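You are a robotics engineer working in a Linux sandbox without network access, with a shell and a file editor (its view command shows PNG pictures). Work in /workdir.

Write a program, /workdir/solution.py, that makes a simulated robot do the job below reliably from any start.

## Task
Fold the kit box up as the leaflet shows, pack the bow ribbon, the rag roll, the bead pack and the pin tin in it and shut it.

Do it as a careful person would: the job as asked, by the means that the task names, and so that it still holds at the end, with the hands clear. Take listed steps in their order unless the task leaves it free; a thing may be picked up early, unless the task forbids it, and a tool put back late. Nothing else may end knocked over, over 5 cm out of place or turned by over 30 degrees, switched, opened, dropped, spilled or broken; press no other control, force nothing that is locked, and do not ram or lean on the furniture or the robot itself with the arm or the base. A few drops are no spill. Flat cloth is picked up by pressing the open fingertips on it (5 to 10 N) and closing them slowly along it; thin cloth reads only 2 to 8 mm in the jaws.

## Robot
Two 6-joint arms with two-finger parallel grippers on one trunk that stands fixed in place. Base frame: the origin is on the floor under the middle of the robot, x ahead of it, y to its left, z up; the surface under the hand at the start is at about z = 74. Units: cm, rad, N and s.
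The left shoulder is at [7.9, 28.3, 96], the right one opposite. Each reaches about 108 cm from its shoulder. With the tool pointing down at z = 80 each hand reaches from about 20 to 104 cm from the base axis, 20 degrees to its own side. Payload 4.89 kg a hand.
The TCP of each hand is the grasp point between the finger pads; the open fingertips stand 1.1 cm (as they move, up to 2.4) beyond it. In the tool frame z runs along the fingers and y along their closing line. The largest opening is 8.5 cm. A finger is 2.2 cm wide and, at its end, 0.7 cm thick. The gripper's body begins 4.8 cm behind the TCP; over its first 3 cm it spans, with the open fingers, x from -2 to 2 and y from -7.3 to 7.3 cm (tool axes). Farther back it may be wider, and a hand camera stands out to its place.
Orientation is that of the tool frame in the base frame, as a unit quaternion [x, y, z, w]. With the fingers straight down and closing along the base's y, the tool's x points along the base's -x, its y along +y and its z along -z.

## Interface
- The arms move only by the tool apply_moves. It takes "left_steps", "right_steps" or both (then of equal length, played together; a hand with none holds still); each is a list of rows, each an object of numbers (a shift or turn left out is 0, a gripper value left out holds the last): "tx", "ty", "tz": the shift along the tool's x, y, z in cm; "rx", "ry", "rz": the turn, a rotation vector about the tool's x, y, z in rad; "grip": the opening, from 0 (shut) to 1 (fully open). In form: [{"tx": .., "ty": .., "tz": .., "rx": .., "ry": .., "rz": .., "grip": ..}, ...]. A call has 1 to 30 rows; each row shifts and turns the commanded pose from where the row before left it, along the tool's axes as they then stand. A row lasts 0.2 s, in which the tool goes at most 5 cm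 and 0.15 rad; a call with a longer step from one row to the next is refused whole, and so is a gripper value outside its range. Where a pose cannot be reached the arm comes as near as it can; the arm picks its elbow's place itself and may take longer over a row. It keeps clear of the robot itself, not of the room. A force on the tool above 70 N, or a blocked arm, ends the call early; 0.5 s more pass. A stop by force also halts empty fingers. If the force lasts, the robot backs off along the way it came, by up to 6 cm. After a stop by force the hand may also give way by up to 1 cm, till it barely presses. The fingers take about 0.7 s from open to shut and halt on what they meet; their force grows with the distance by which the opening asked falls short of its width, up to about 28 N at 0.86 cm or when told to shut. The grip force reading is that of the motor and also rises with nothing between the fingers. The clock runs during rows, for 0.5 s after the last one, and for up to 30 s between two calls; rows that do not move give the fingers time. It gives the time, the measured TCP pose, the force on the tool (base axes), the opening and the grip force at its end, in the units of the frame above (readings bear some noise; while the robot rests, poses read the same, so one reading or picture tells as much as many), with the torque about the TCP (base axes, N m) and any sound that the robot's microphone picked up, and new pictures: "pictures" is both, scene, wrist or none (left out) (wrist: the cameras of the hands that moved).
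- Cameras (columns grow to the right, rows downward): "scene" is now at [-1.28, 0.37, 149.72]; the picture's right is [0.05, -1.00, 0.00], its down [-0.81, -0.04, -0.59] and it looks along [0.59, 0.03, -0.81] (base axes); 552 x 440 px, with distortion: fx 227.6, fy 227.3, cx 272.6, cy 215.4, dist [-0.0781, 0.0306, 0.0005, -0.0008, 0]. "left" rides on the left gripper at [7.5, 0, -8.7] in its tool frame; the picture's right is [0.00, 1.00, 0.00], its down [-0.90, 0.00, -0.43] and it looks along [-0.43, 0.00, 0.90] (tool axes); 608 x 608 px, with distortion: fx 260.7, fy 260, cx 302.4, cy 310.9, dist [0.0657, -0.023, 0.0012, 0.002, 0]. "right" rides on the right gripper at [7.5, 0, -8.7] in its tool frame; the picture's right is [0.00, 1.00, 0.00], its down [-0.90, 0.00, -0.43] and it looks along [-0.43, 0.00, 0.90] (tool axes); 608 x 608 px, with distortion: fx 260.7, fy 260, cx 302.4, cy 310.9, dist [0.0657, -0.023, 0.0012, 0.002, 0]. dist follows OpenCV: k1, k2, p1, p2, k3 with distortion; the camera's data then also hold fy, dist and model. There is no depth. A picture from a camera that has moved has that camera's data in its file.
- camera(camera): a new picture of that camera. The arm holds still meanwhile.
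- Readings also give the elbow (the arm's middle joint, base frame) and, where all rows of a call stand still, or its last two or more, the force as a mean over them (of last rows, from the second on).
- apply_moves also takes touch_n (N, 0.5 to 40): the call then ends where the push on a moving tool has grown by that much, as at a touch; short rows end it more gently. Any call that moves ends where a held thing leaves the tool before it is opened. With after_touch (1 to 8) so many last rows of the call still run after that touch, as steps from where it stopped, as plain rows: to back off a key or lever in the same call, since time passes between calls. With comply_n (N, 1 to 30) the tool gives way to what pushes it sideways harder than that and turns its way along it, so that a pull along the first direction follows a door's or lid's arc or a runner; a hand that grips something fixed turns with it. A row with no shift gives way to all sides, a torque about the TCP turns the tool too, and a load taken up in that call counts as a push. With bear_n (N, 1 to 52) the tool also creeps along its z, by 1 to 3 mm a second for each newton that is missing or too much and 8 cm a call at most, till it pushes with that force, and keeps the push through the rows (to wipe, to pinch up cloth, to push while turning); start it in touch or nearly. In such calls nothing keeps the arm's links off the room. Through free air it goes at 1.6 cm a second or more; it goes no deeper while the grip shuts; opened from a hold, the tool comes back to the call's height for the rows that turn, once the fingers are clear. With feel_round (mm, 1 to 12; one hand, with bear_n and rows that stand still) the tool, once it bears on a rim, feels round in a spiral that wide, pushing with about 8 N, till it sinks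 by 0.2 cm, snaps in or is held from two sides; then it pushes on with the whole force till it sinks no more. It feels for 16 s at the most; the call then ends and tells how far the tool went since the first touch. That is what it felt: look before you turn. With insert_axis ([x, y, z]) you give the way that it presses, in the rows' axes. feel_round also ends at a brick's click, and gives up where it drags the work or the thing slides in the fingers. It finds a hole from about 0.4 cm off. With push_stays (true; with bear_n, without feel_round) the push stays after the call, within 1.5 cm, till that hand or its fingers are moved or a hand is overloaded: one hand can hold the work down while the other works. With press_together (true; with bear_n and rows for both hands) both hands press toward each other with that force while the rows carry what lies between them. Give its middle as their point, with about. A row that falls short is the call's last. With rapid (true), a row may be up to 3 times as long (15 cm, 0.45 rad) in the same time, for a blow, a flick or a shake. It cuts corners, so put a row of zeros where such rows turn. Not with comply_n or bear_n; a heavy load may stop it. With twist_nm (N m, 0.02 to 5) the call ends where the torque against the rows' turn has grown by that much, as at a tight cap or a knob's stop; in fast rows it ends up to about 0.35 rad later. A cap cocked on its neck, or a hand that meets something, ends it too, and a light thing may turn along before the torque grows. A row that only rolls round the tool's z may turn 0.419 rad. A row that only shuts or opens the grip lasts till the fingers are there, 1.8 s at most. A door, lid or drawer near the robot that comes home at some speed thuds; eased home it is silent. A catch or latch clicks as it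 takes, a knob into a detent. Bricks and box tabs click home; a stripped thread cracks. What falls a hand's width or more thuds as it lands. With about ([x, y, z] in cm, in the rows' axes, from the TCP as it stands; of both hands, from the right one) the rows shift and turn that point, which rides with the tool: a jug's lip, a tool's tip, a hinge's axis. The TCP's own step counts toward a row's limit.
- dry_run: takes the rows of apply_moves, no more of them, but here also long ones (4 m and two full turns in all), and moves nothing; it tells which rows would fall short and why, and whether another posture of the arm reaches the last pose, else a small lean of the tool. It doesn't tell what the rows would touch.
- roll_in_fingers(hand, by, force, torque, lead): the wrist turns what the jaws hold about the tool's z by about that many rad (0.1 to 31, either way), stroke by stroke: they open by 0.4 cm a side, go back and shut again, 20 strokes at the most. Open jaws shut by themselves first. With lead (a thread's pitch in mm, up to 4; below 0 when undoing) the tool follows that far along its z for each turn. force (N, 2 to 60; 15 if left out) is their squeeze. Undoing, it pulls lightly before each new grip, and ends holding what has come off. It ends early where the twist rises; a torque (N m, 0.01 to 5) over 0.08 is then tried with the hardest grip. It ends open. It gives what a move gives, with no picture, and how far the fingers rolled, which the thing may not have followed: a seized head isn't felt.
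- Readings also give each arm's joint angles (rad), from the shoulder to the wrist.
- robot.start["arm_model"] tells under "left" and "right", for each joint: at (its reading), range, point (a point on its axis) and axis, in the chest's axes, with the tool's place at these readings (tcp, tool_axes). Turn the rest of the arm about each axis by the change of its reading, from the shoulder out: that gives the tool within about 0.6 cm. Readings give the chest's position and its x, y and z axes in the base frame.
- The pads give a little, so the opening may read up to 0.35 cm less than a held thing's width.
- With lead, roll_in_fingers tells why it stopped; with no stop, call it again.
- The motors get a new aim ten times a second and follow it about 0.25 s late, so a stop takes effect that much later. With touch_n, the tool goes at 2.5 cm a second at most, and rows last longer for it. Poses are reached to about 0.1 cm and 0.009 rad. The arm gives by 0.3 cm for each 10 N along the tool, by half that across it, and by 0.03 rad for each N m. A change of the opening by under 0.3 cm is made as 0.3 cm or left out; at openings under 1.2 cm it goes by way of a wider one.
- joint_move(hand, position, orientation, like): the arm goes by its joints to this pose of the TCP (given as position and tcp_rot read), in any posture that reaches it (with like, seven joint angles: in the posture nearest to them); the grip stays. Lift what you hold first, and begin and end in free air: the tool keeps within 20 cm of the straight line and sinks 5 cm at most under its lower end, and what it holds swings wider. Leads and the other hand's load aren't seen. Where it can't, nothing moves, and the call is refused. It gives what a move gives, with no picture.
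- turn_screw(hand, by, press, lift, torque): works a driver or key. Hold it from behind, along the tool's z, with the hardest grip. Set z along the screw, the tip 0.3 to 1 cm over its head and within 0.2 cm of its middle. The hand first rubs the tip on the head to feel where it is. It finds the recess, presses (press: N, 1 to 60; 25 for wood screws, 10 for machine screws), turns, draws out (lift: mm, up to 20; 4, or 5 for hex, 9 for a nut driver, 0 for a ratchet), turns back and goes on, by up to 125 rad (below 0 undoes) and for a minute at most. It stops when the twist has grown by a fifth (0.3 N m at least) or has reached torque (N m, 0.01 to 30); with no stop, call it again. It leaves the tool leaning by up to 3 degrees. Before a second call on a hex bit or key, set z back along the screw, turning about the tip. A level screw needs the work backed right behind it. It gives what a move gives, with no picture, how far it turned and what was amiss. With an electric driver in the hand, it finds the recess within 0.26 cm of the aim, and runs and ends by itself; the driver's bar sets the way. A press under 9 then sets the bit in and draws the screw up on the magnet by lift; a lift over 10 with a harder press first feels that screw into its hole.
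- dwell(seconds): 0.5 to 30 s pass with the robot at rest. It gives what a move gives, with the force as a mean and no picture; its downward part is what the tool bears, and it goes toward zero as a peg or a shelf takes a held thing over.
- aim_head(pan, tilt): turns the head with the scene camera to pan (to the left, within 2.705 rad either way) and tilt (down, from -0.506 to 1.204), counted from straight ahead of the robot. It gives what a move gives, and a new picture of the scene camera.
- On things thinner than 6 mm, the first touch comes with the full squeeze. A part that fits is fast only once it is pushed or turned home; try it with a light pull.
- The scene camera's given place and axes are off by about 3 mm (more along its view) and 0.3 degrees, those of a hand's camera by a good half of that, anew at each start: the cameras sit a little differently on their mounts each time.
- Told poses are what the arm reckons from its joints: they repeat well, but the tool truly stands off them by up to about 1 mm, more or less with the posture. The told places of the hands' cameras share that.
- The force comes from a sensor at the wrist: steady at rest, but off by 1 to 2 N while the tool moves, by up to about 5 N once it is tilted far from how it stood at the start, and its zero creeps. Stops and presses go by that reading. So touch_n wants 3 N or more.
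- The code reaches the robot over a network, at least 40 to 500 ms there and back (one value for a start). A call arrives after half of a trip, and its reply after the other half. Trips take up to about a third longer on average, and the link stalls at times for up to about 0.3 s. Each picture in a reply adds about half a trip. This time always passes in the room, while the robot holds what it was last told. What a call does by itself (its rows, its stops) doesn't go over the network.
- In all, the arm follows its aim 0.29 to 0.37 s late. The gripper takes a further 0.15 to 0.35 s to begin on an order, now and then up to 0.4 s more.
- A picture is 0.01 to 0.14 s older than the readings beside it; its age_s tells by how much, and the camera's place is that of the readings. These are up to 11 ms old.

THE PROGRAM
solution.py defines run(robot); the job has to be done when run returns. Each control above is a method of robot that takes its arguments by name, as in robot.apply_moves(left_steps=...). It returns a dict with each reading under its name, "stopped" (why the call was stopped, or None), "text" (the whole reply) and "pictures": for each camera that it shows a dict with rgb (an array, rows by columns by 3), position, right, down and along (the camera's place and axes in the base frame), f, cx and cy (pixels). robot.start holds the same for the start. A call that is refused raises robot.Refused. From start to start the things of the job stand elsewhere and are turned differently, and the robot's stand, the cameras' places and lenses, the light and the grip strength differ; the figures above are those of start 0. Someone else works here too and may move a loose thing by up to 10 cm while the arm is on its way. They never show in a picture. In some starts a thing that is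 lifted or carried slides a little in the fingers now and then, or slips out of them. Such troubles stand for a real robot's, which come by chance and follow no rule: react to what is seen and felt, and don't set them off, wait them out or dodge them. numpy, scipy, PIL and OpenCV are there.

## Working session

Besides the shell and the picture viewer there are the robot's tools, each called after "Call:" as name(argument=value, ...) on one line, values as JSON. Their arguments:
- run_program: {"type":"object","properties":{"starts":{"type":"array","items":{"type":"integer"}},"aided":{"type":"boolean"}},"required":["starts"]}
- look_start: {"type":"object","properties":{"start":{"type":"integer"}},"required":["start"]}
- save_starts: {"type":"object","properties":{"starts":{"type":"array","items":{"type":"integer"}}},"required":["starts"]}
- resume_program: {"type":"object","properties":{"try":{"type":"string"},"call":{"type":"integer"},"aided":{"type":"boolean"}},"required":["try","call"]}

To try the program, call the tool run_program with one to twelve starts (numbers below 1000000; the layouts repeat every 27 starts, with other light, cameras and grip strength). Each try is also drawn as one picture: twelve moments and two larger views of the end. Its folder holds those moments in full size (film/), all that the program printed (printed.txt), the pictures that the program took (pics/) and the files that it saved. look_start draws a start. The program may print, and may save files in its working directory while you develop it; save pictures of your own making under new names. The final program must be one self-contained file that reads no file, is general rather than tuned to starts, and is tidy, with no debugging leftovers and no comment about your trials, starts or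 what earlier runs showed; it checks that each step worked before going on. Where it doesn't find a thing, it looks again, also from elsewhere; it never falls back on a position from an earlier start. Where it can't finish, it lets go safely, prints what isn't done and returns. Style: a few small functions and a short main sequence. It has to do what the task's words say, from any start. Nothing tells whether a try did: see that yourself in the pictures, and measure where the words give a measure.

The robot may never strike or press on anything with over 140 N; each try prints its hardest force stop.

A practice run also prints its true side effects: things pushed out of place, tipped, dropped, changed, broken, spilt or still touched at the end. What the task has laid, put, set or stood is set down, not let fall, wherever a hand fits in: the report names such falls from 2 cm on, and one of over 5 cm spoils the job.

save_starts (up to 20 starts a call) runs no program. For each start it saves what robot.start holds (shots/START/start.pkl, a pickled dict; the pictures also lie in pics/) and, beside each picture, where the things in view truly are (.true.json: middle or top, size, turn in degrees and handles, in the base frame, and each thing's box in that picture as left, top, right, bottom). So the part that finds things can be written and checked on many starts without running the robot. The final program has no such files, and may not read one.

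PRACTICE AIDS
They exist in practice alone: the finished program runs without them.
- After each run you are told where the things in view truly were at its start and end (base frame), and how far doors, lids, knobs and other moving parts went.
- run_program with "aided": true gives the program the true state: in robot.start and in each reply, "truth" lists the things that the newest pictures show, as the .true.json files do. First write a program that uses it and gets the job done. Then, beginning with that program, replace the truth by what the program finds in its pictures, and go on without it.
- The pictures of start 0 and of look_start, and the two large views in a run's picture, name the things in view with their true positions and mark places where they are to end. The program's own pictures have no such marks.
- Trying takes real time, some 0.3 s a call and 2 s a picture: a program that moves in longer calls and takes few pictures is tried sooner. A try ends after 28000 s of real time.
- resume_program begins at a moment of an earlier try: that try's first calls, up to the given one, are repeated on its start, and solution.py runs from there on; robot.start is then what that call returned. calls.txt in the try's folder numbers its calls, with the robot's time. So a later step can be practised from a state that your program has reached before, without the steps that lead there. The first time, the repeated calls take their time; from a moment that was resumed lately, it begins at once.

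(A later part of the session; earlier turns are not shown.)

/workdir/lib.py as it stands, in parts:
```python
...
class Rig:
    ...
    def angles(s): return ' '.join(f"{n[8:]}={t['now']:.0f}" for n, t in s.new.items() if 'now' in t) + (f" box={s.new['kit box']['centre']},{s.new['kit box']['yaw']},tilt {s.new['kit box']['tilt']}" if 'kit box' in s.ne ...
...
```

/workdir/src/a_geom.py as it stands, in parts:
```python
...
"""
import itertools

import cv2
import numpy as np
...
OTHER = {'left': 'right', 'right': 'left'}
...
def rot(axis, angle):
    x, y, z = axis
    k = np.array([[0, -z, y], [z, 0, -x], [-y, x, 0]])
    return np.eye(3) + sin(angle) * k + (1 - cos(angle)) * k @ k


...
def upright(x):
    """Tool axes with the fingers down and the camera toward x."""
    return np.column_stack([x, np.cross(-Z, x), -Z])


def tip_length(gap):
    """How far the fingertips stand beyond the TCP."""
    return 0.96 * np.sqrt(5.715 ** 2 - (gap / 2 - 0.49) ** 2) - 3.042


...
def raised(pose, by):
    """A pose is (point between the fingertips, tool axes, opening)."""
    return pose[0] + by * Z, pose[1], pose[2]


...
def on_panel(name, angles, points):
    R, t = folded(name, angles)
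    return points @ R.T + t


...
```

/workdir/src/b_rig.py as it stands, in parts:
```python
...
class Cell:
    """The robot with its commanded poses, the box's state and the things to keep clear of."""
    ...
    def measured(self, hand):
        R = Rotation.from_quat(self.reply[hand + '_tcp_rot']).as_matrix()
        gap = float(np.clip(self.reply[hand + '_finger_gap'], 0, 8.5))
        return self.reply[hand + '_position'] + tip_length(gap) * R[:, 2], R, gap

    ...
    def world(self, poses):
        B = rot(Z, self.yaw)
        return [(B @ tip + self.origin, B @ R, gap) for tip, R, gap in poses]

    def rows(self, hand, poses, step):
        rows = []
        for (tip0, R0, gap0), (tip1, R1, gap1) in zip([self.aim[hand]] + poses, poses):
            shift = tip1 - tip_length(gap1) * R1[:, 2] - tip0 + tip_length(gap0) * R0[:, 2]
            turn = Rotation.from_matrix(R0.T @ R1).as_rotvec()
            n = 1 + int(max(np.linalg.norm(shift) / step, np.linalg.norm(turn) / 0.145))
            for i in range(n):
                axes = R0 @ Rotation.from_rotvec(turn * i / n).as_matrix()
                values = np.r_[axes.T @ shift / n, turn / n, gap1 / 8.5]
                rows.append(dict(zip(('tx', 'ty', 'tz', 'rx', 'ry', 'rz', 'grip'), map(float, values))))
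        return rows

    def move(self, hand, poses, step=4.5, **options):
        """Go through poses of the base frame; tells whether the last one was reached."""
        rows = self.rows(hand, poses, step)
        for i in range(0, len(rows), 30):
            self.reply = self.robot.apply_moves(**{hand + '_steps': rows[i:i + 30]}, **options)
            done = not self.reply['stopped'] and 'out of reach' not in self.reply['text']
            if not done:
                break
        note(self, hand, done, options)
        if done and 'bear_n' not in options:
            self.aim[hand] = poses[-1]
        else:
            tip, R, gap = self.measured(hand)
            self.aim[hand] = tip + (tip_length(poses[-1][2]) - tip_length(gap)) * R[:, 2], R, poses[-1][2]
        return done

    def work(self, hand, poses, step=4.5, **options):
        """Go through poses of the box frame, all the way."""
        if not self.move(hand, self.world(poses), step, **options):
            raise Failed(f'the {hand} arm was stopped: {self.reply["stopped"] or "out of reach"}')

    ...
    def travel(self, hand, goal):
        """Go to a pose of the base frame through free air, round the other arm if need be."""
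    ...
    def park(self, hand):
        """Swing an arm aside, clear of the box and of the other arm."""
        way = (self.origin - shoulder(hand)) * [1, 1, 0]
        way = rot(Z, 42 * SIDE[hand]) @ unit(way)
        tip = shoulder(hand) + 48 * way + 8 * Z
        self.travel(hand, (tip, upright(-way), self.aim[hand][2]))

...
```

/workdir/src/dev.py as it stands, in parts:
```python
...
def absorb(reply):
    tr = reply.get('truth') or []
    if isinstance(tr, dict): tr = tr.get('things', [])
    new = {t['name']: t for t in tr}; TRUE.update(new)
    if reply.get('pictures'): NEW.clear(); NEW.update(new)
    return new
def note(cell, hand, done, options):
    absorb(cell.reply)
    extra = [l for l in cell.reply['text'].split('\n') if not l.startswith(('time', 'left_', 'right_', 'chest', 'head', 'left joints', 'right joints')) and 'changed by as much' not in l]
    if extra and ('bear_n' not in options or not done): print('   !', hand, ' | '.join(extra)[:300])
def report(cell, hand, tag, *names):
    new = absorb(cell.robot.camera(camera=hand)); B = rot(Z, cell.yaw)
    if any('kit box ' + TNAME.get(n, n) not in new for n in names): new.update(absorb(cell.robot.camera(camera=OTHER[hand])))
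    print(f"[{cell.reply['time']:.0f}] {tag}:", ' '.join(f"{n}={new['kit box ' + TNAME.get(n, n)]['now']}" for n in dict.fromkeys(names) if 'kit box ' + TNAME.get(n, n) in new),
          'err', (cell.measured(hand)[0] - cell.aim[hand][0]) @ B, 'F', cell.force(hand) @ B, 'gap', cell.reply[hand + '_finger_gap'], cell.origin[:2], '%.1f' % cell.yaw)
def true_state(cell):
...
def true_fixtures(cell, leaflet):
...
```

View /workdir/m1.png

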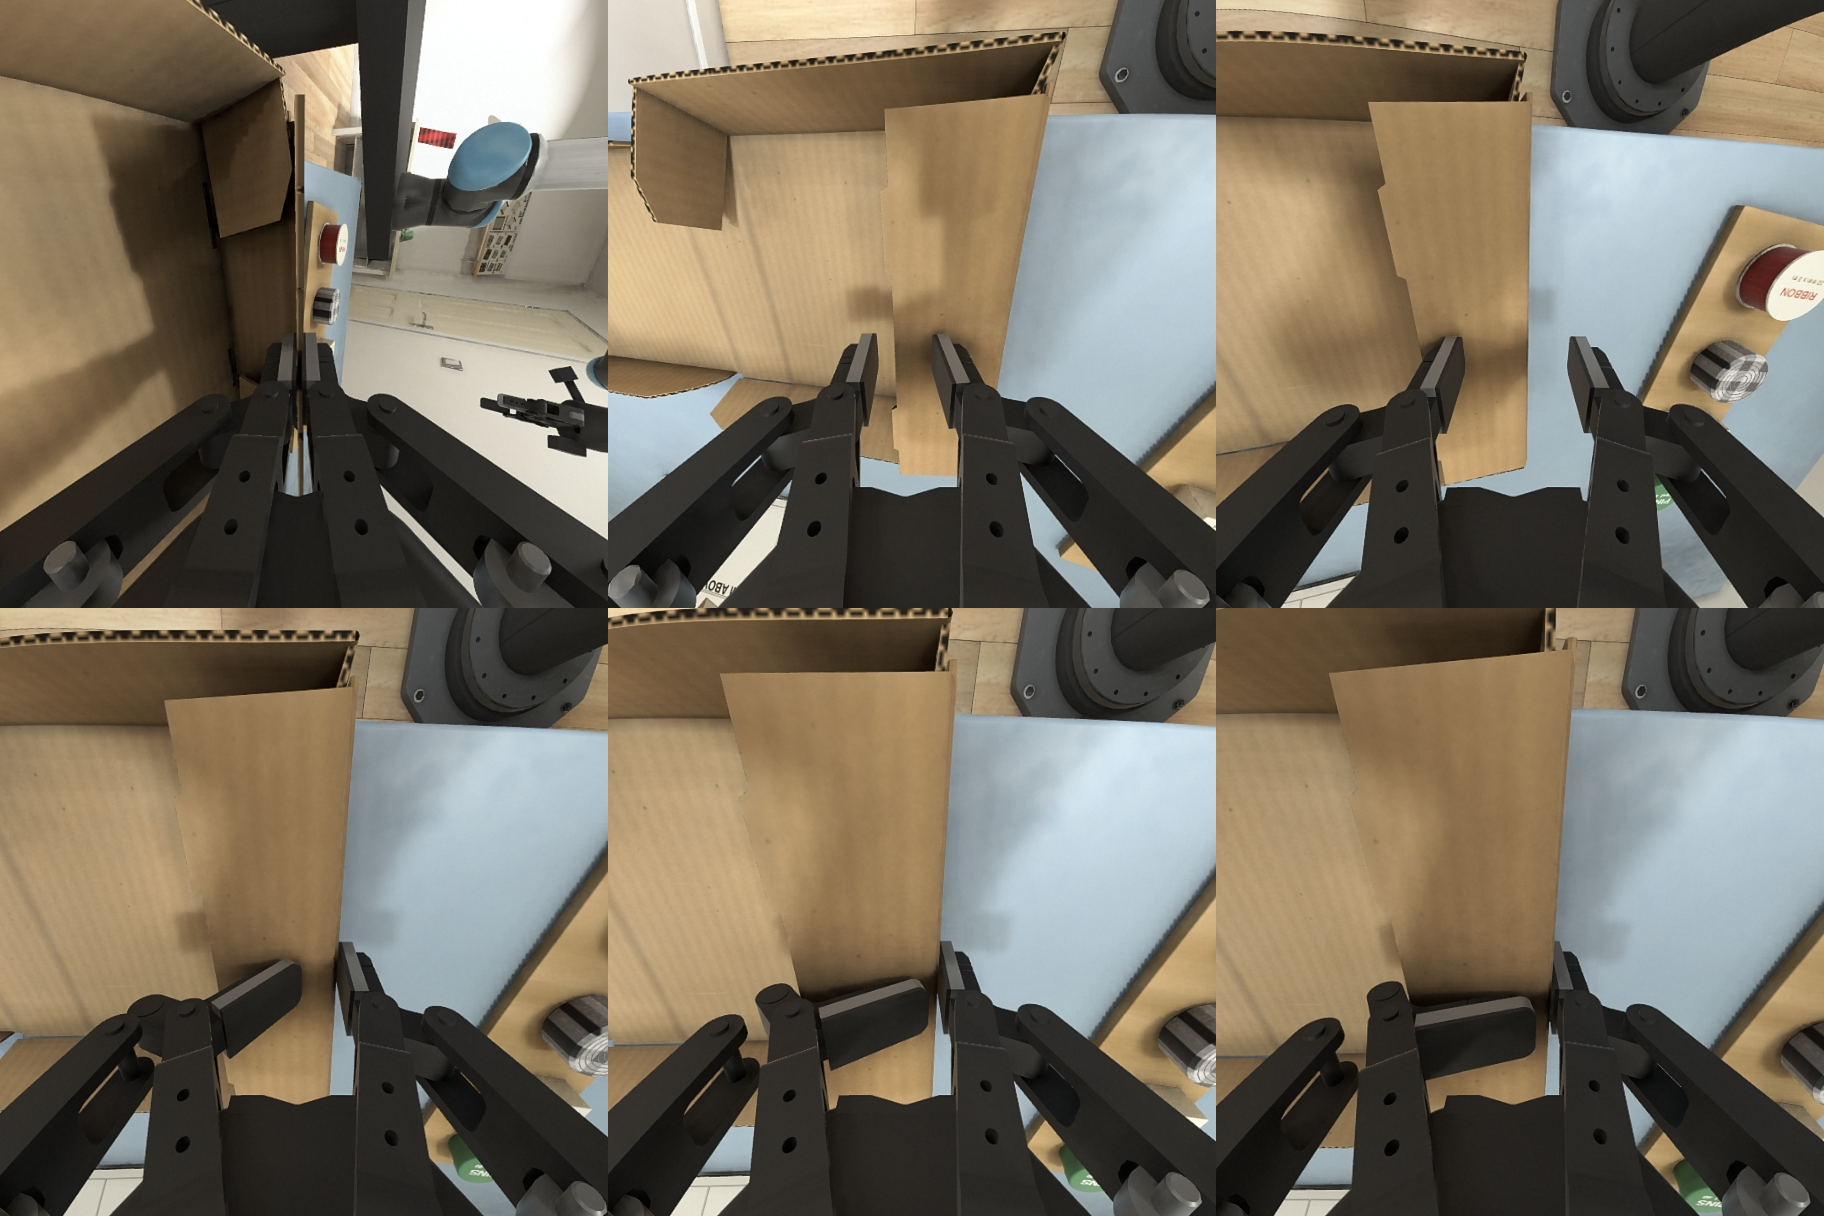

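View /workdir/runs/041_start14/film.png

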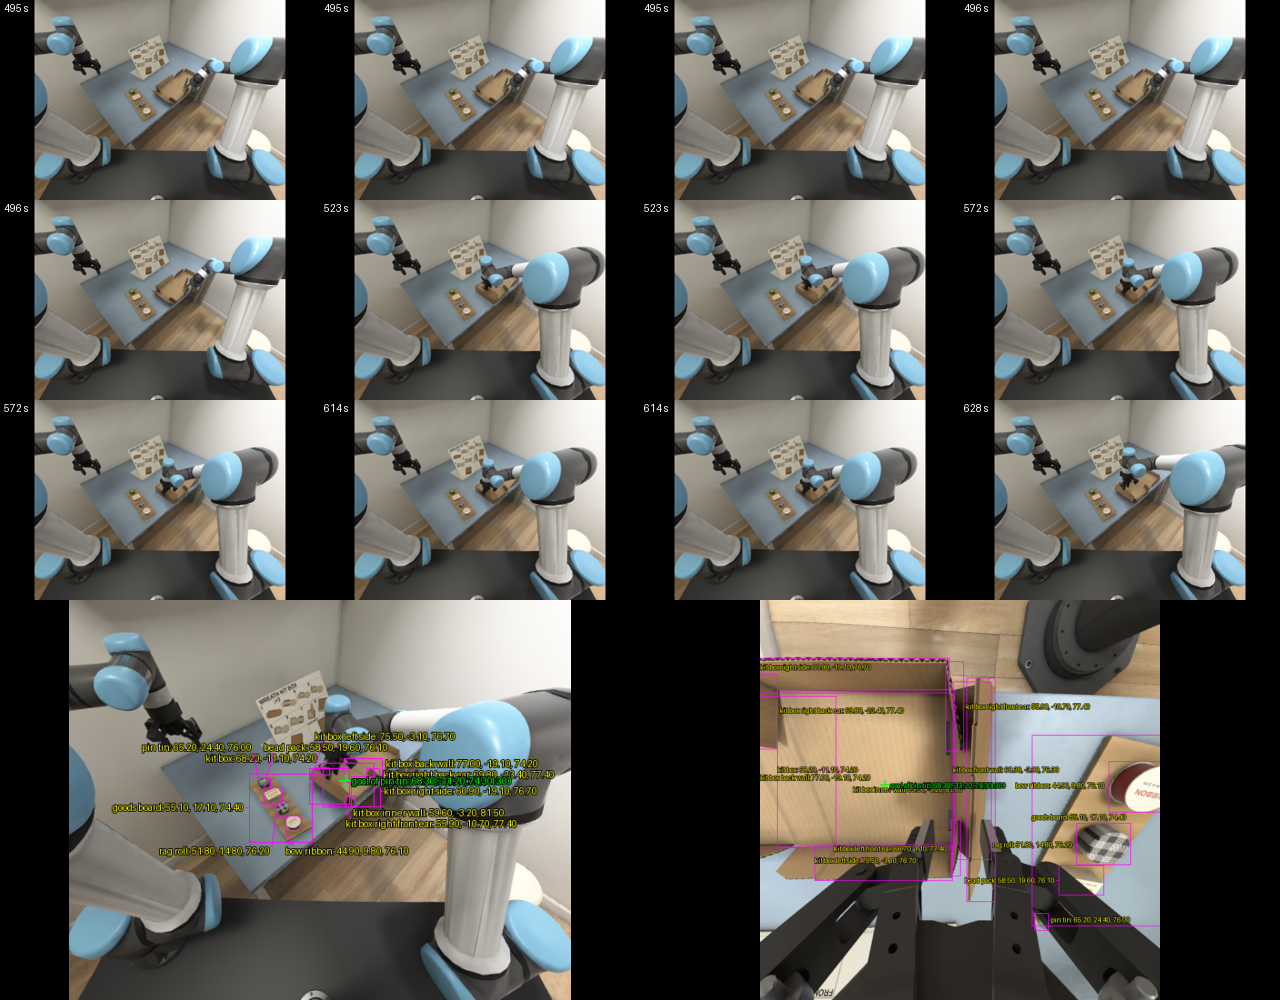

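```bash
cd /workdir && cat t3.py; python t3.py; ls -la m1.png m2.png; cat mk.sh p.sh
```

```text
import numpy as np, cv2
from devutil import *
exec(open('src/a_geom.py').read())
ims=[]
for s in range(27):
    T=truth(s); st=start(s); pic=st['pictures']['scene']
    ppc=2.2; xr=(-10,135); yr=(-115,55)
    im=ortho(pic,(0,0),0,xr,yr,ppc,74).copy()
    def px(p): return (int((p[0]-xr[0])*ppc),int((yr[1]-p[1])*ppc))
    b=T['kit box']; B=rot(Z,b['yaw'])
    for n,(pa,c,w,o) in PANELS.items():
        cv2.polylines(im,[np.array([px(p) for p in o@B.T+b['centre']])],True,(255,255,0),1)
    if 'goods board' in T:
        g=T['goods board']; o=np.array([[-5.5,-17,0],[5.5,-17,0],[5.5,17,0],[-5.5,17,0]])@rot(Z,g['yaw']).T+g['centre']
        cv2.polylines(im,[np.array([px(p) for p in o])],True,(255,0,0),1)
    for h in SIDE:
        cv2.circle(im,px(shoulder(h)),int(91*ppc),(0,255,0),1); cv2.circle(im,px(shoulder(h)),int(25*ppc),(0,255,0),1)
    cv2.putText(im,str(s),(3,14),0,0.5,(255,255,255),1)
    ims.append(im)
f2=[1,4,5,6,7,9,11,16,18,20,21,23,24,25,26]
montage([ims[s] for s in f2],5,'m1.png'); montage([ims[s] for s in range(27) if s not in f2],4,'m2.png')
-rw-r--r-- 1 agent agent 2374915 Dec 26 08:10 m1.png
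-rw-r--r-- 1 agent agent 1905652 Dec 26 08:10 m2.png
cd /workdir && cat src/[a-c]_*.py src/dev.py exp.py > solution.py && python3 -m pyflakes solution.py 2>/dev/null; python3 -c "import ast;ast.parse(open('solution.py').read())"
d=$(ls -d /workdir/runs/* | tail -${2:-1} | head -1); cut -c1-${1:-170} $d/printed.txt
```

View /workdir/m1.png

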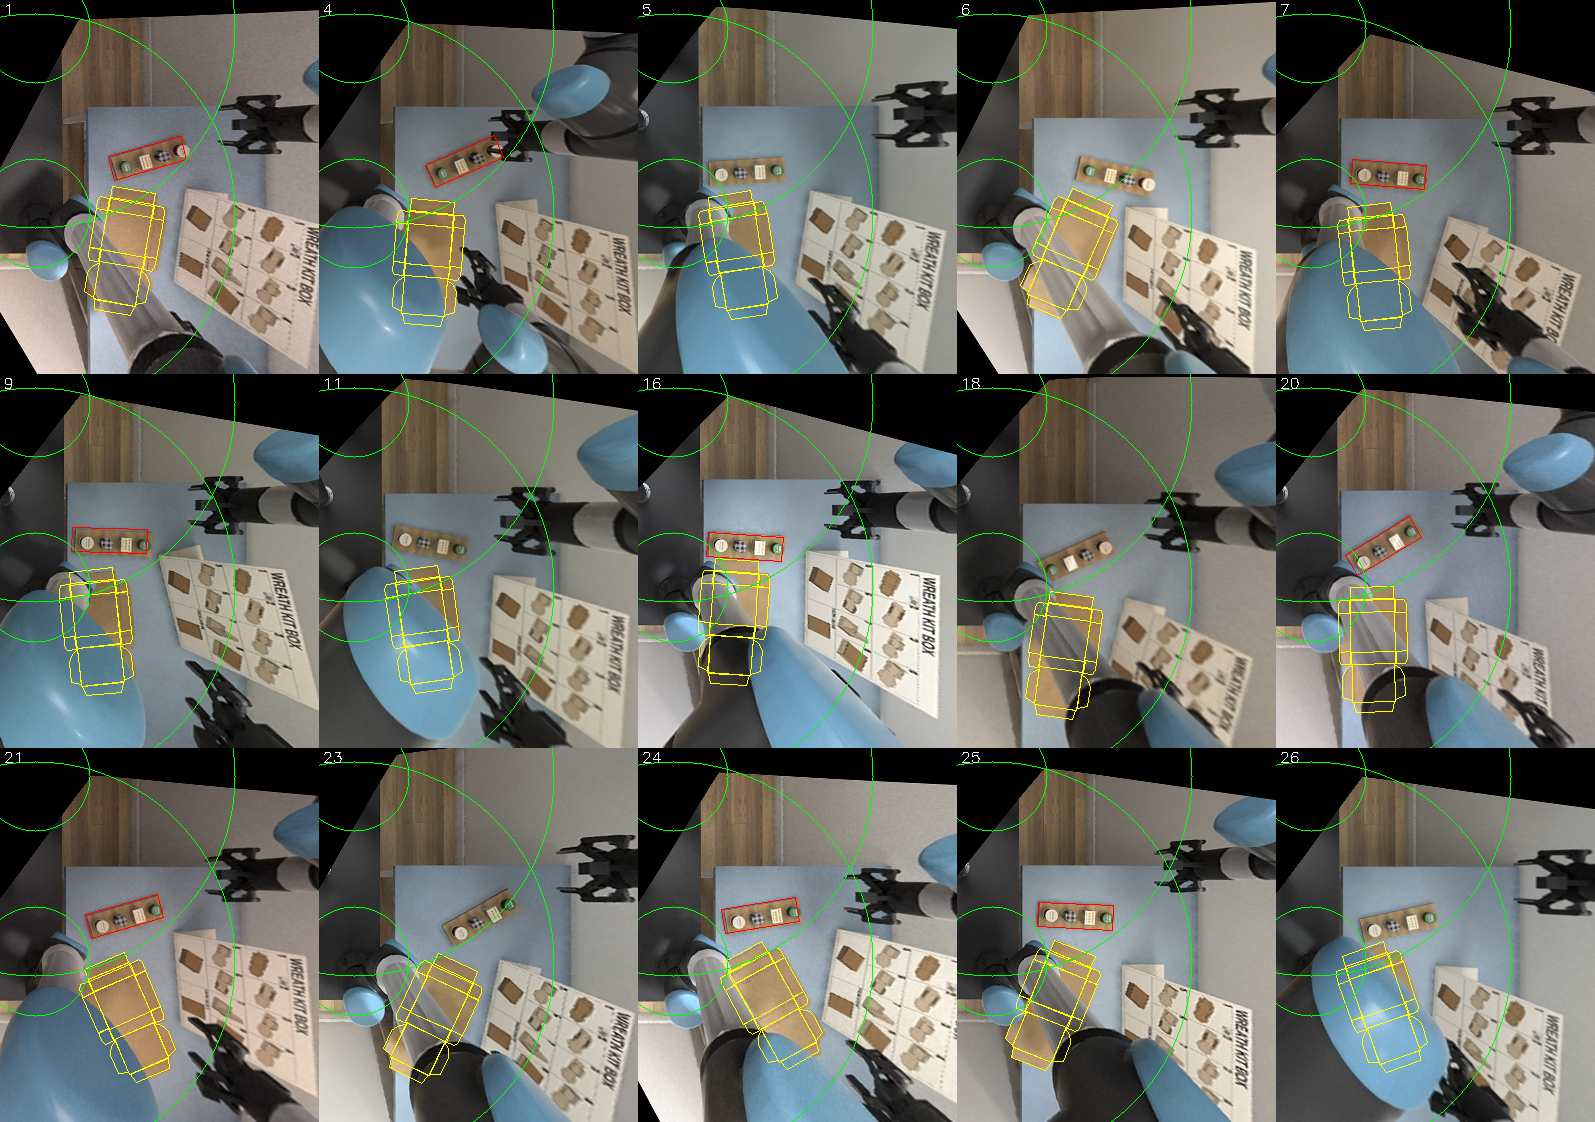

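View /workdir/m2.png

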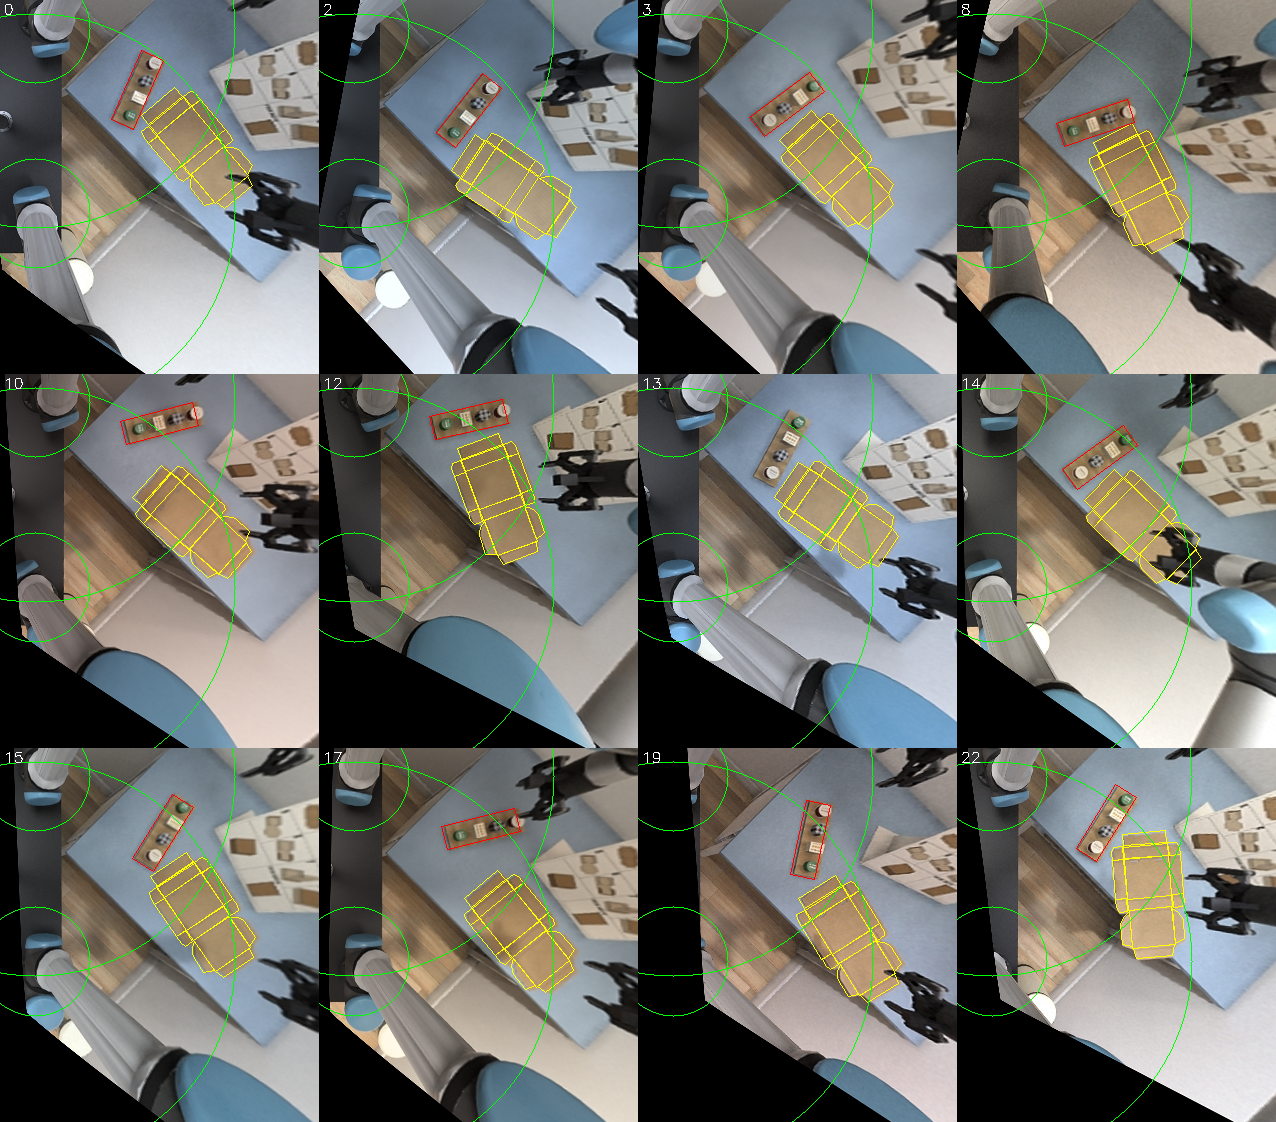

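```bash
cd /workdir && cp exp.py exp_roll1.py && python - <<'E'
s=open('src/b_rig.py').read()
a=s.index('    def rows(self'); b=s.index('    def work(self')
s=s[:a]+'''    def rows(self, hand, poses, step):
        """Rows for apply_moves, each with the number of the pose that it leads to."""
        for k, ((tip0, R0, gap0), (tip1, R1, gap1)) in enumerate(zip([self.aim[hand]] + poses, poses)):
            shift = tip1 - tip_length(gap1) * R1[:, 2] - tip0 + tip_length(gap0) * R0[:, 2]
            turn = Rotation.from_matrix(R0.T @ R1).as_rotvec()
            n = 1 + int(max(np.linalg.norm(shift) / step, np.linalg.norm(turn) / 0.145))
            for i in range(n):
                axes = R0 @ Rotation.from_rotvec(turn * i / n).as_matrix()
                values = np.r_[axes.T @ shift / n, turn / n, gap1 / 8.5]
                yield k, dict(zip(('tx', 'ty', 'tz', 'rx', 'ry', 'rz', 'grip'), map(float, values)))

    def move(self, hand, poses, step=4.5, holding=False, **options):
        """Go through poses of the base frame; tells whether the last one was reached."""
        numbers, rows = zip(*self.rows(hand, poses, step))
        for i in range(0, len(rows), 30):
            self.reply = self.robot.apply_moves(**{hand + '_steps': list(rows[i:i + 30])}, **options)
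            done = not self.reply['stopped'] and 'out of reach' not in self.reply['text']
            if not done:
                break
        note(self, hand, done, options)
        if done and 'bear_n' not in options:
            self.aim[hand] = poses[-1]
            return True
        tip, R, gap = self.measured(hand)
        self.aim[hand] = tip + (tip_length(poses[-1][2]) - tip_length(gap)) * R[:, 2], R, poses[-1][2]
        lost = re.search(r'row (\\d+).*left the tool', self.reply['text'])
        if lost and not holding:
            return self.move(hand, poses[numbers[min(i + int(lost[1]), len(rows) - 1)]:], step, **options)
        return done

'''+s[b:]
open('src/b_rig.py','w').write(s)
s=open('src/a_geom.py').read().replace('import itertools\n','import itertools\nimport re\n')
open('src/a_geom.py','w').write(s)
E
cat > exp.py <<'E'
F3 = ('front', 'top', 'inner')
def true_state2(cell):
    import copy
    c = copy.copy(cell); c.angles = dict(cell.angles); true_state(c); print('      slid', ((c.origin - cell.origin) @ rot(Z, cell.yaw))[:2], '%.1f' % (c.yaw - cell.yaw))

def on_inner(f, t, i, along, lift):
    return on_panel('inner', {'front': f, 'top': t, 'inner': i}, np.array([0, -15.14 - along, -lift]))

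def finger_on(state, camera):
    """state: three crease angles, distance along the inner wall, lean, gap, finger (-1 outer, 1 inner), lift."""
    f, t, i, along, lean, gap, finger, lift = state
    turn = rot(X, -lean)
    return on_inner(f, t, i, along, lift) - finger * gap / 2 * turn @ Y, turn @ upright(camera * X), gap

def through(keys, camera, n):
    keys = np.array(keys, float)
    return [finger_on(s, camera) for a, b in zip(keys, keys[1:]) for s in np.linspace(a, b, n + 1)[1:]]

def squeeze(f, t, i, along, depth, less):
    a = on_inner(f, t, i, along, 0)
    b = on_panel('front', {'front': f}, np.array([0, -14.46 + depth, 0]))
    d = a - b
    return f, t, i, along, -np.degrees(np.arctan2(d[2], d[1])), max(np.linalg.norm(d) - less, 0), 1, -0.2

def roll_in(cell, hand, camera):
    f, t, i = [cell.angles[n] for n in F3]; psi = f + t + i
    def go(tag, keys, n):
        cell.move(hand, cell.world(through(keys, camera, n))); report(cell, hand, tag, *F3, 'left front ear', 'left side'); true_state2(cell)
    first = finger_on((f, t, i, 9, psi - 90, 3, 0, -0.15), camera)
    cell.park(OTHER[hand])
    cell.travel(hand, cell.world([first])[0])
    cell.work(hand, [finger_on((f, t, i, 3.3, psi - 90, 3, 0, -0.15), camera)] + [finger_on((f, t, i, 3.3, psi - 90, 0, 0, -0.15), camera)] * 5, step=2)
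    k = [(f, t, i, 3.3, psi - 90, 0, 0, -0.15), (90, 11, 11, 3.3, 22, 0, 0, -0.15), (93, 20, 42, 3.3, 65, 0, 0, -0.15)]
    go('up', k[:2], 12); go('over', k[1:], 10)
    k = [(93, 20, 42, 3.3, 65, 0.3, -1, 0), (93, 20, 44, 3.3, 64, 3.0, -1, 0), (93, 20, 55, 3.3, 20, 3, -1, 0), (93, 20, 60, 3.3, -15, 3, -1, 0),
         (93, 20, 60, 3.5, -15, 0, -1, 0), (93, 20, 60, 3.5, 2, 0, 1, 0), (93, 20, 60, 3.5, 0, 6.5, 1, 0), (92, 20, 62, 3.5, -35, 6.5, 1, 0)]
    k += [squeeze(92, 20, 66, 3.5, 3.5, 0.2), squeeze(91, 20, 95, 3.5, 3.5, 0.5), squeeze(90, 25, 120, 3.5, 3.5, 0.5), squeeze(90, 50, 115, 3.5, 3.5, 0.5), (90, 90, 90, 3.5, 0, 0, 1, -0.5)]
    print(np.array(k))
    for a, b, tag, n in zip(k, k[1:], 'open swing upright shut rock spread lean touch down1 down2 down3 down4'.split(), (8, 10, 8, 10, 5, 18, 8, 4, 10, 10, 8, 6)):
        go(tag, [a, b], n)
    end = finger_on(k[-1], camera)
    cell.move(hand, cell.world([end[:2] + (0.0,)] * 5)); report(cell, hand, 'pinch', *F3, 'left front ear', 'left side')
    op = end[:2] + (3.5,)
    cell.move(hand, cell.world([op] * 4 + [raised(op, 9)])); report(cell, hand, '  rest', *F3, 'left front ear', 'right front ear', 'left side', 'right side')

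def run(robot):
    cell = Cell(robot); absorb(robot.start); absorb(robot.camera(camera='scene')); cell.angles.update({'flap':94,'left wing':91,'right wing':91,'left front ear':80,'right front ear':79}); true_state(cell); true_fixtures(cell, (103.5, 10.9, -40))
    roll_in(cell, 'right', 1)
E
sh mk.sh; head -3 runs/041*/calls.txt; grep -n "resum" runs/041*/calls.txt | head; sed -n 200,206p runs/034*/calls.txt | cut -c1-150; sed -n 243,250p runs/041*/calls.txt | cut -c1-150
```

```text
1 1.9 s apply_moves
2 5.5 s apply_moves
3 6.9 s apply_moves
200 492.6 s apply_moves
201 494.3 s apply_moves
202 494.7 s camera
203 495.4 s camera
```

Call:
resume_program(try="034_start14", call=203, aided=true)

```text
start 14: the program ran to its end; ended at 567 s after 37 calls; force stops 0; side effects: kit front is still touched; kit inner is still touched; picture: runs/042_start14/film.png
truly, at the start (base frame, cm): kit box middle [69.3, -9.6, 74.1], turned -134.0 degrees; bow ribbon middle [44.9, 9.8, 76.1], turned -54.0 degrees; kit box inside top [69.4, -9.7, 74.3], turned -134.0 degrees; rag roll middle [51.8, 14.8, 76.2], turned -54.0 degrees; bead pack middle [58.5, 19.6, 76.1], turned -54.0 degrees; pin tin middle [65.2, 24.4, 76.0], turned -54.0 degrees; kit box right front ear middle [52.0, -10.7, 74.1], turned to -0.0 degrees (shut 90.0, open 0.0); kit box right side middle [60.4, -18.8, 74.1], turned to -0.0 degrees (shut 90.0, open 0.0); kit box front wall middle [60.8, -1.4, 74.1], turned to -0.0 degrees (shut 90.0, open 0.0); kit box wall top middle [58.6, 0.7, 74.1], turned to -0.0 degrees (shut 90.0, open 0.0); kit box right back ear middle [68.9, -26.9, 74.1], turned to 0.0 degrees (shut 90.0, open 0.0); goods board middle [55.1, 17.1, 74.4], turned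 -54.0 degrees; kit box inner wall middle [56.5, 2.7, 74.1], turned to -0.0 degrees (shut 90.0, open 0.0); kit box back wall middle [77.8, -17.8, 74.1], turned to -0.0 degrees (shut 90.0, open 0.0); kit box left front ear middle [69.7, 7.8, 74.1], turned to -0.0 degrees (shut 90.0, open 0.0); kit box left side middle [78.2, -0.3, 74.1], turned to 0.0 degrees (shut 90.0, open 0.0)
truly, at the end (base frame, cm): kit box middle [66.4, -9.3, 80.7], turned -132.0 degrees; bow ribbon middle [44.9, 9.8, 76.1], turned -54.0 degrees; kit box inside top [66.6, -9.4, 80.8], turned -132.0 degrees; rag roll middle [51.8, 14.8, 76.2], turned -54.0 degrees; bead pack middle [58.5, 19.6, 76.1], turned -54.0 degrees; pin tin middle [65.2, 24.4, 76.0], turned -54.0 degrees; kit box inner wall middle [62.0, -5.3, 86.2], turned to 96.7 degrees (shut 90.0, open 0.0); kit box wall top middle [60.9, -4.2, 88.3], turned to 42.1 degrees (shut 90.0, open 0.0); kit box front wall middle [60.3, -3.7, 85.6], turned to 88.0 degrees (shut 90.0, open 0.0); kit box right front ear middle [55.6, -9.4, 85.7], turned to 89.3 degrees (shut 90.0, open 0.0); kit box left front ear middle [65.6, 1.5, 85.7], turned to 89.3 degrees (shut 90.0, open 0.0); kit box right side middle [59.9, -17.4, 83.3], turned to 85.4 degrees (shut 90.0, open 0.0); kit box left side middle [73.9, -2.1, 83.3], turned to 85.5 degrees (shut 90.0, open 0.0); kit box right back ear middle [68.7, -21.5, 81.3], turned to 77.7 degrees (shut 90.0, open 0.0); kit box back wall middle [74.9, -17.1, 78.0], turned to 1.5 degrees (shut 90.0, open 0.0); kit box left back ear middle [82.4, -9.8, 80.5], turned to -0.8 degrees (shut 90.0, open 0.0)
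truly, parts that move: kit box right front ear turns from 90 (shut) to 0 (open) degrees: -0 at the start, -0 to 110.5 on the way, 89.3 at the end; kit box right side turns from 90 (shut) to 0 (open) degrees: -0 at the start, -0 to 87.8 on the way, 85.4 at the end; kit box front wall turns from 90 (shut) to 0 (open) degrees: -0 at the start, -0 to 95 on the way, 88 at the end; kit box wall top turns from 90 (shut) to 0 (open) degrees: -0 at the start, -0 to 59.8 on the way, 42.1 at the end; kit box right back ear turns from 90 (shut) to 0 (open) degrees: 0 at the start, 0 to 78.3 on the way, 77.7 at the end; kit box inner wall turns from 90 (shut) to 0 (open) degrees: -0 at the start, -0 to 121 on the way, 96.7 at the end; kit box back wall turns from 90 (shut) to 0 (open) degrees: -0 at the start, -0.7 to 1.5 on the way, 1.5 at the end; kit box left front ear turns from 90 (shut) to 0 (open) degrees: -0 at the start, -0 to 110.6 on the way, 89.3 at the end
 front=94.9 top=26.4 inner=39.9 left front ear=109.0 left side=74.3 err [-0.02  0.03  0.24] F [1.6  0.92 6.6 ] gap 2.99 [ 67.71 -10.6 ] -132.3
      slid [-0.   -0.23] 0.4
[525] upright: front=95.0 top=27.1 inner=42.8 left front ear=110.4 left side=74.9 err [-0.06 -0.07  0.3 ] F [-1.18 -0.94  6.7 ] gap 2.97 [ 67.71 -10.6 ] -132.3
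      slid [-0.04 -0.18] 0.3
[529] shut: front=93.8 top=27.3 inner=45.2 left front ear=109.1 left side=75.0 err [-0.08  0.08  0.24] F [-0.83  1.95  6.1 ] gap 0.0 [ 67.71 -10.6 ] -132.3
      slid [-0.04  0.3 ] 0.5
[532] rock: front=94.6 top=26.9 inner=46.1 left front ear=110.6 left side=75.4 err [-0.09  0.04  0.2 ] F [-0.89  0.54  4.2 ] gap 0.0 [ 67.71 -10.6 ] -132.3
      slid [-0.06  0.3 ] 0.4
[537] spread: front=92.8 top=26.6 inner=48.2 left front ear=106.5 left side=75.7 err [-0.04  0.11  0.25] F [-0.88  2.31  5.6 ] gap 6.6 [ 67.71 -10.6 ] -132.3
      slid [-0.01  0.53] 0.2
[541] lean: front=91.0 top=26.2 inner=48.3 left front ear=102.4 left side=75.5 err [-0.03 -0.05  0.24] F [1.98 1.53 5.9 ] gap 6.6 [ 67.71 -10.6 ] -132.3
      slid [0.   0.53] 0.2
[543] touch: front=91.6 top=25.4 inner=51.4 left front ear=103.5 left side=76.0 err [-0.08 -0.02  0.44] F [0.04 2.33 8.5 ] gap 5.96 [ 67.71 -10.6 ] -132.3
      slid [0.   0.52] 0.2
[547] down1: front=91.7 top=16.7 inner=72.4 left front ear=103.4 left side=78.0 err [-0.06  0.28  1.37] F [ 4.87  8.62 27.3 ] gap 4.64 [ 67.71 -10.6 ] -132.3
      slid [-0.    0.53] 0.3
   ! right stopped in row 10 (right hand): the held thing left the tool; the commanded pose is now the measured one
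[553] down2: front=91.8 top=14.7 inner=86.6 left front ear=102.9 left side=82.2 err [-0.38  0.4   2.22] F [ 1.71  6.15 49.  ] gap 3.08 [ 67.71 -10.6 ] -132.3
      slid [-0.24  0.19] -0.1
[556] down3: front=89.5 top=38.5 inner=116.7 left front ear=89.5 left side=86.1 err [-0.17  0.14  0.68] F [-0.61  0.67 21.5 ] gap 2.16 [ 67.71 -10.6 ] -132.3
      slid [-0.1  -0.04] -0.1
[560] down4: front=90.5 top=58.9 inner=120.5 left front ear=90.0 left side=87.7 err [-0.16  0.01  0.47] F [-1.57 -4.81 15.8 ] gap 0.92 [ 67.71 -10.6 ] -132.3
      slid [-0.11 -0.02] -0.1
[562] pinch: front=90.5 top=59.8 inner=119.7 left front ear=90.0 left side=87.8 err [-0.16  0.01  0.45] F [-2.05 -4.43 15.9 ] gap 0.92 [ 67.71 -10.6 ] -132.3
[566]   rest: front=88.0 top=42.1 inner=96.7 left front ear=89.3 right front ear=89.3 left side=85.5 right side=85.4 err [-0.08  0.2  -0.16] F [-0.41  0.3  -1.  ] gap 3.61 [ 67.71 -10.6 ] -132.3
```

```bash
cd /workdir && ls runs/042_start14/pics/*right.png; python -c "
import cv2,numpy as np,glob
f=sorted(glob.glob('runs/042_start14/pics/*right.png'))[-6:]
ims=[cv2.imread(n) for n in f]
cv2.imwrite('m1.png',np.vstack([np.hstack(ims[:3]),np.hstack(ims[3:])]))"
```

```text
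runs/042_start14/pics/254_right.png
runs/042_start14/pics/256_right.png
runs/042_start14/pics/258_right.png
runs/042_start14/pics/260_right.png
runs/042_start14/pics/263_right.png
runs/042_start14/pics/265_right.png
runs/042_start14/pics/267_right.png
runs/042_start14/pics/269_right.png
runs/042_start14/pics/271_right.png
runs/042_start14/pics/273_right.png
runs/042_start14/pics/275_right.png
runs/042_start14/pics/279_right.png
runs/042_start14/pics/281_right.png
runs/042_start14/pics/283_right.png
runs/042_start14/pics/285_right.png
runs/042_start14/pics/287_right.png
```

View /workdir/m1.png

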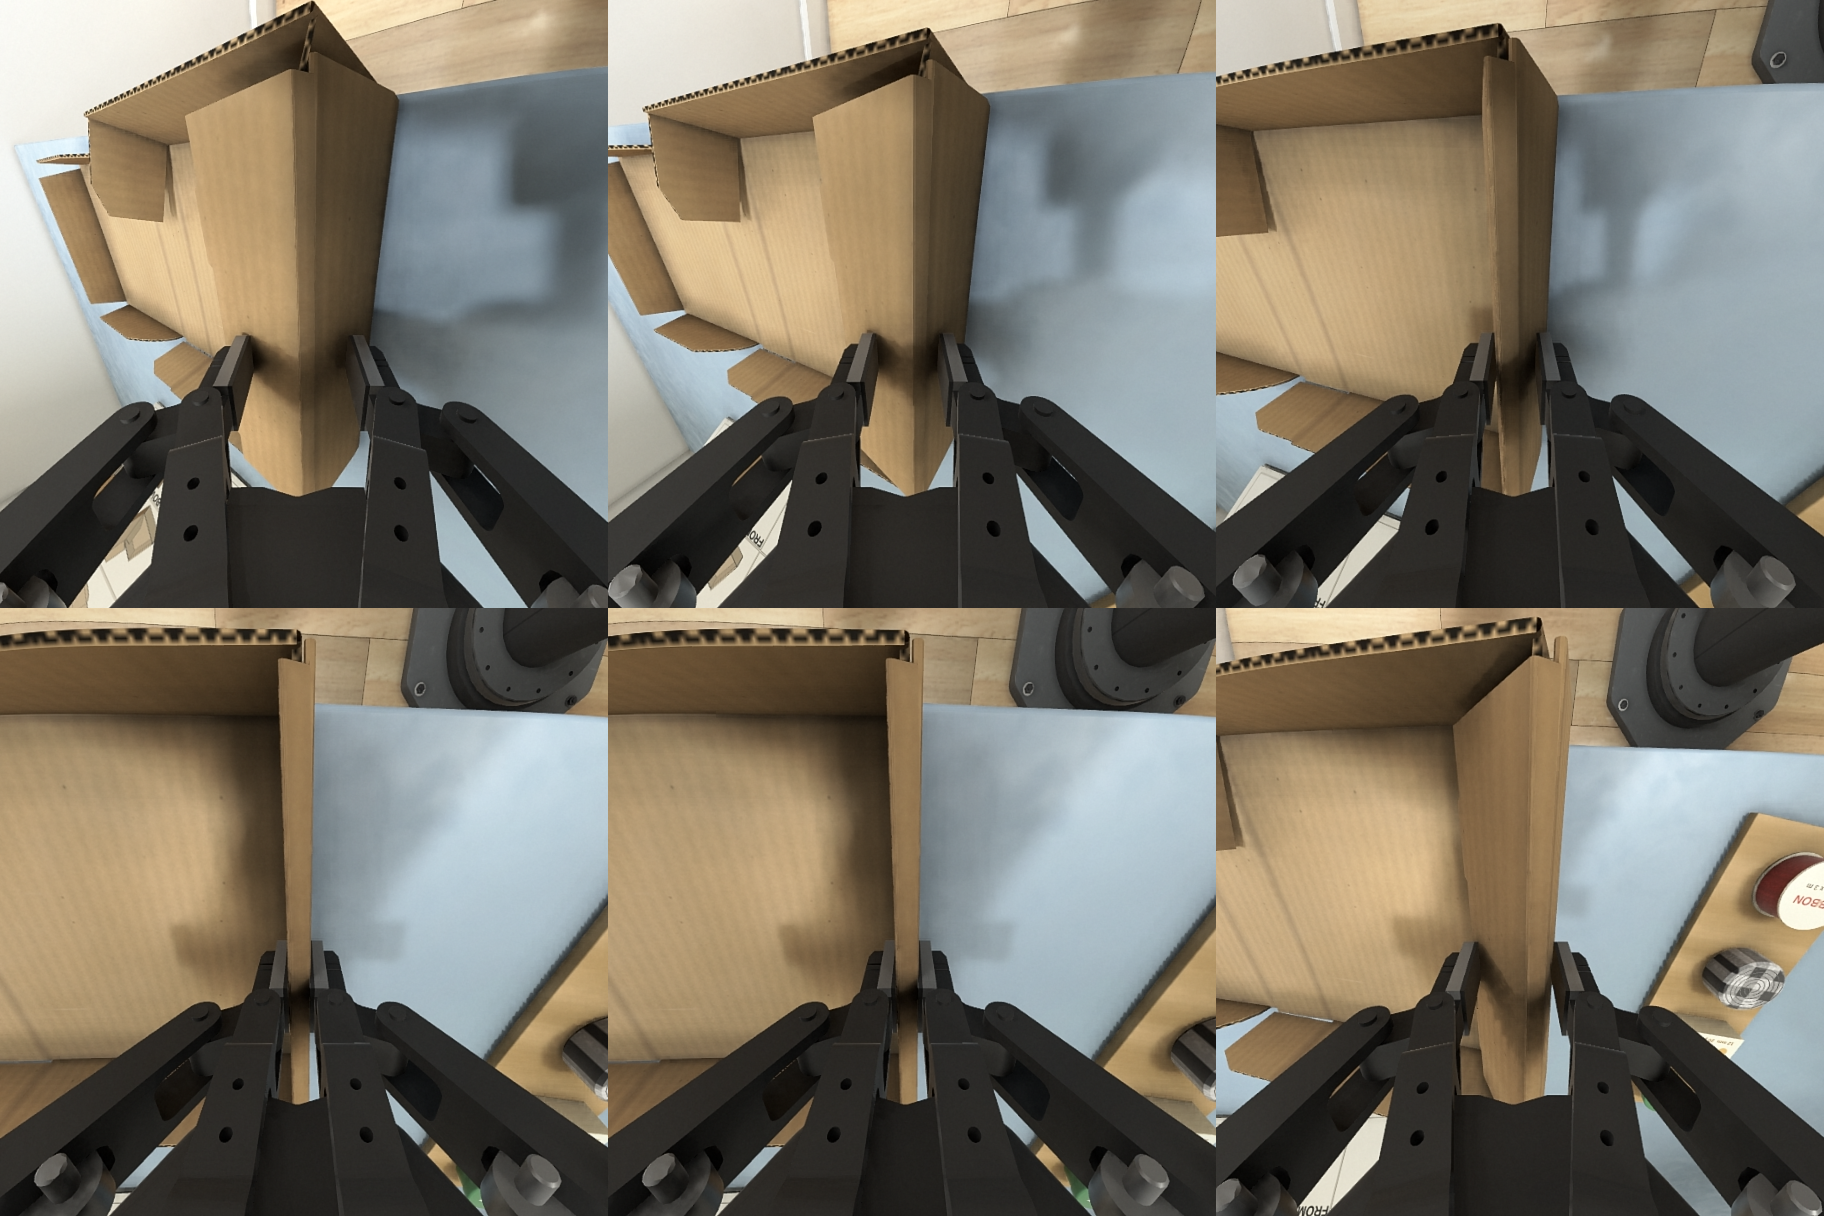

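```bash
cd /workdir && cp exp.py exp_roll2.py && tail -8 runs/042*/calls.txt && python - <<'E'
s=open('exp.py').read()
s=s[:s.index('def run(robot)')]+'''
def run(robot):
    cell = Cell(robot); absorb(robot.start); absorb(robot.camera(camera='scene')); cell.angles.update({'flap':94,'left wing':91,'right wing':91,'left front ear':80,'right front ear':79})
    cell.origin = np.array([67.71, -10.6, 74]); cell.yaw = -132.3
    hand = 'right'
    tip, R, gap = cell.measured(hand); print((tip - cell.origin) @ rot(Z, cell.yaw))
    cell.aim[hand] = cell.world([finger_on((90, 90, 90, 3.5, 0, 0, 1, -0.5), 1)])[0]
    for k in range(6):
        cell.move(hand, [raised(cell.aim[hand], -0.4)] * 3); report(cell, hand, 'push %.1f' % cell.reply['right_finger_force'], *F3, 'left front ear', 'left side')
    op = cell.measured(hand)[:2] + (3.5,)
    cell.move(hand, [op] * 6); report(cell, hand, '  rest', *F3, 'left front ear', 'right front ear', 'left side', 'right side')
'''
open('exp.py','w').write(s)
E
sh mk.sh
```

```text
233 556.0 s apply_moves
234 556.4 s camera
235 559.5 s apply_moves
236 560.0 s camera
237 562.3 s apply_moves
238 562.8 s camera
239 566.2 s apply_moves
240 566.7 s camera
```

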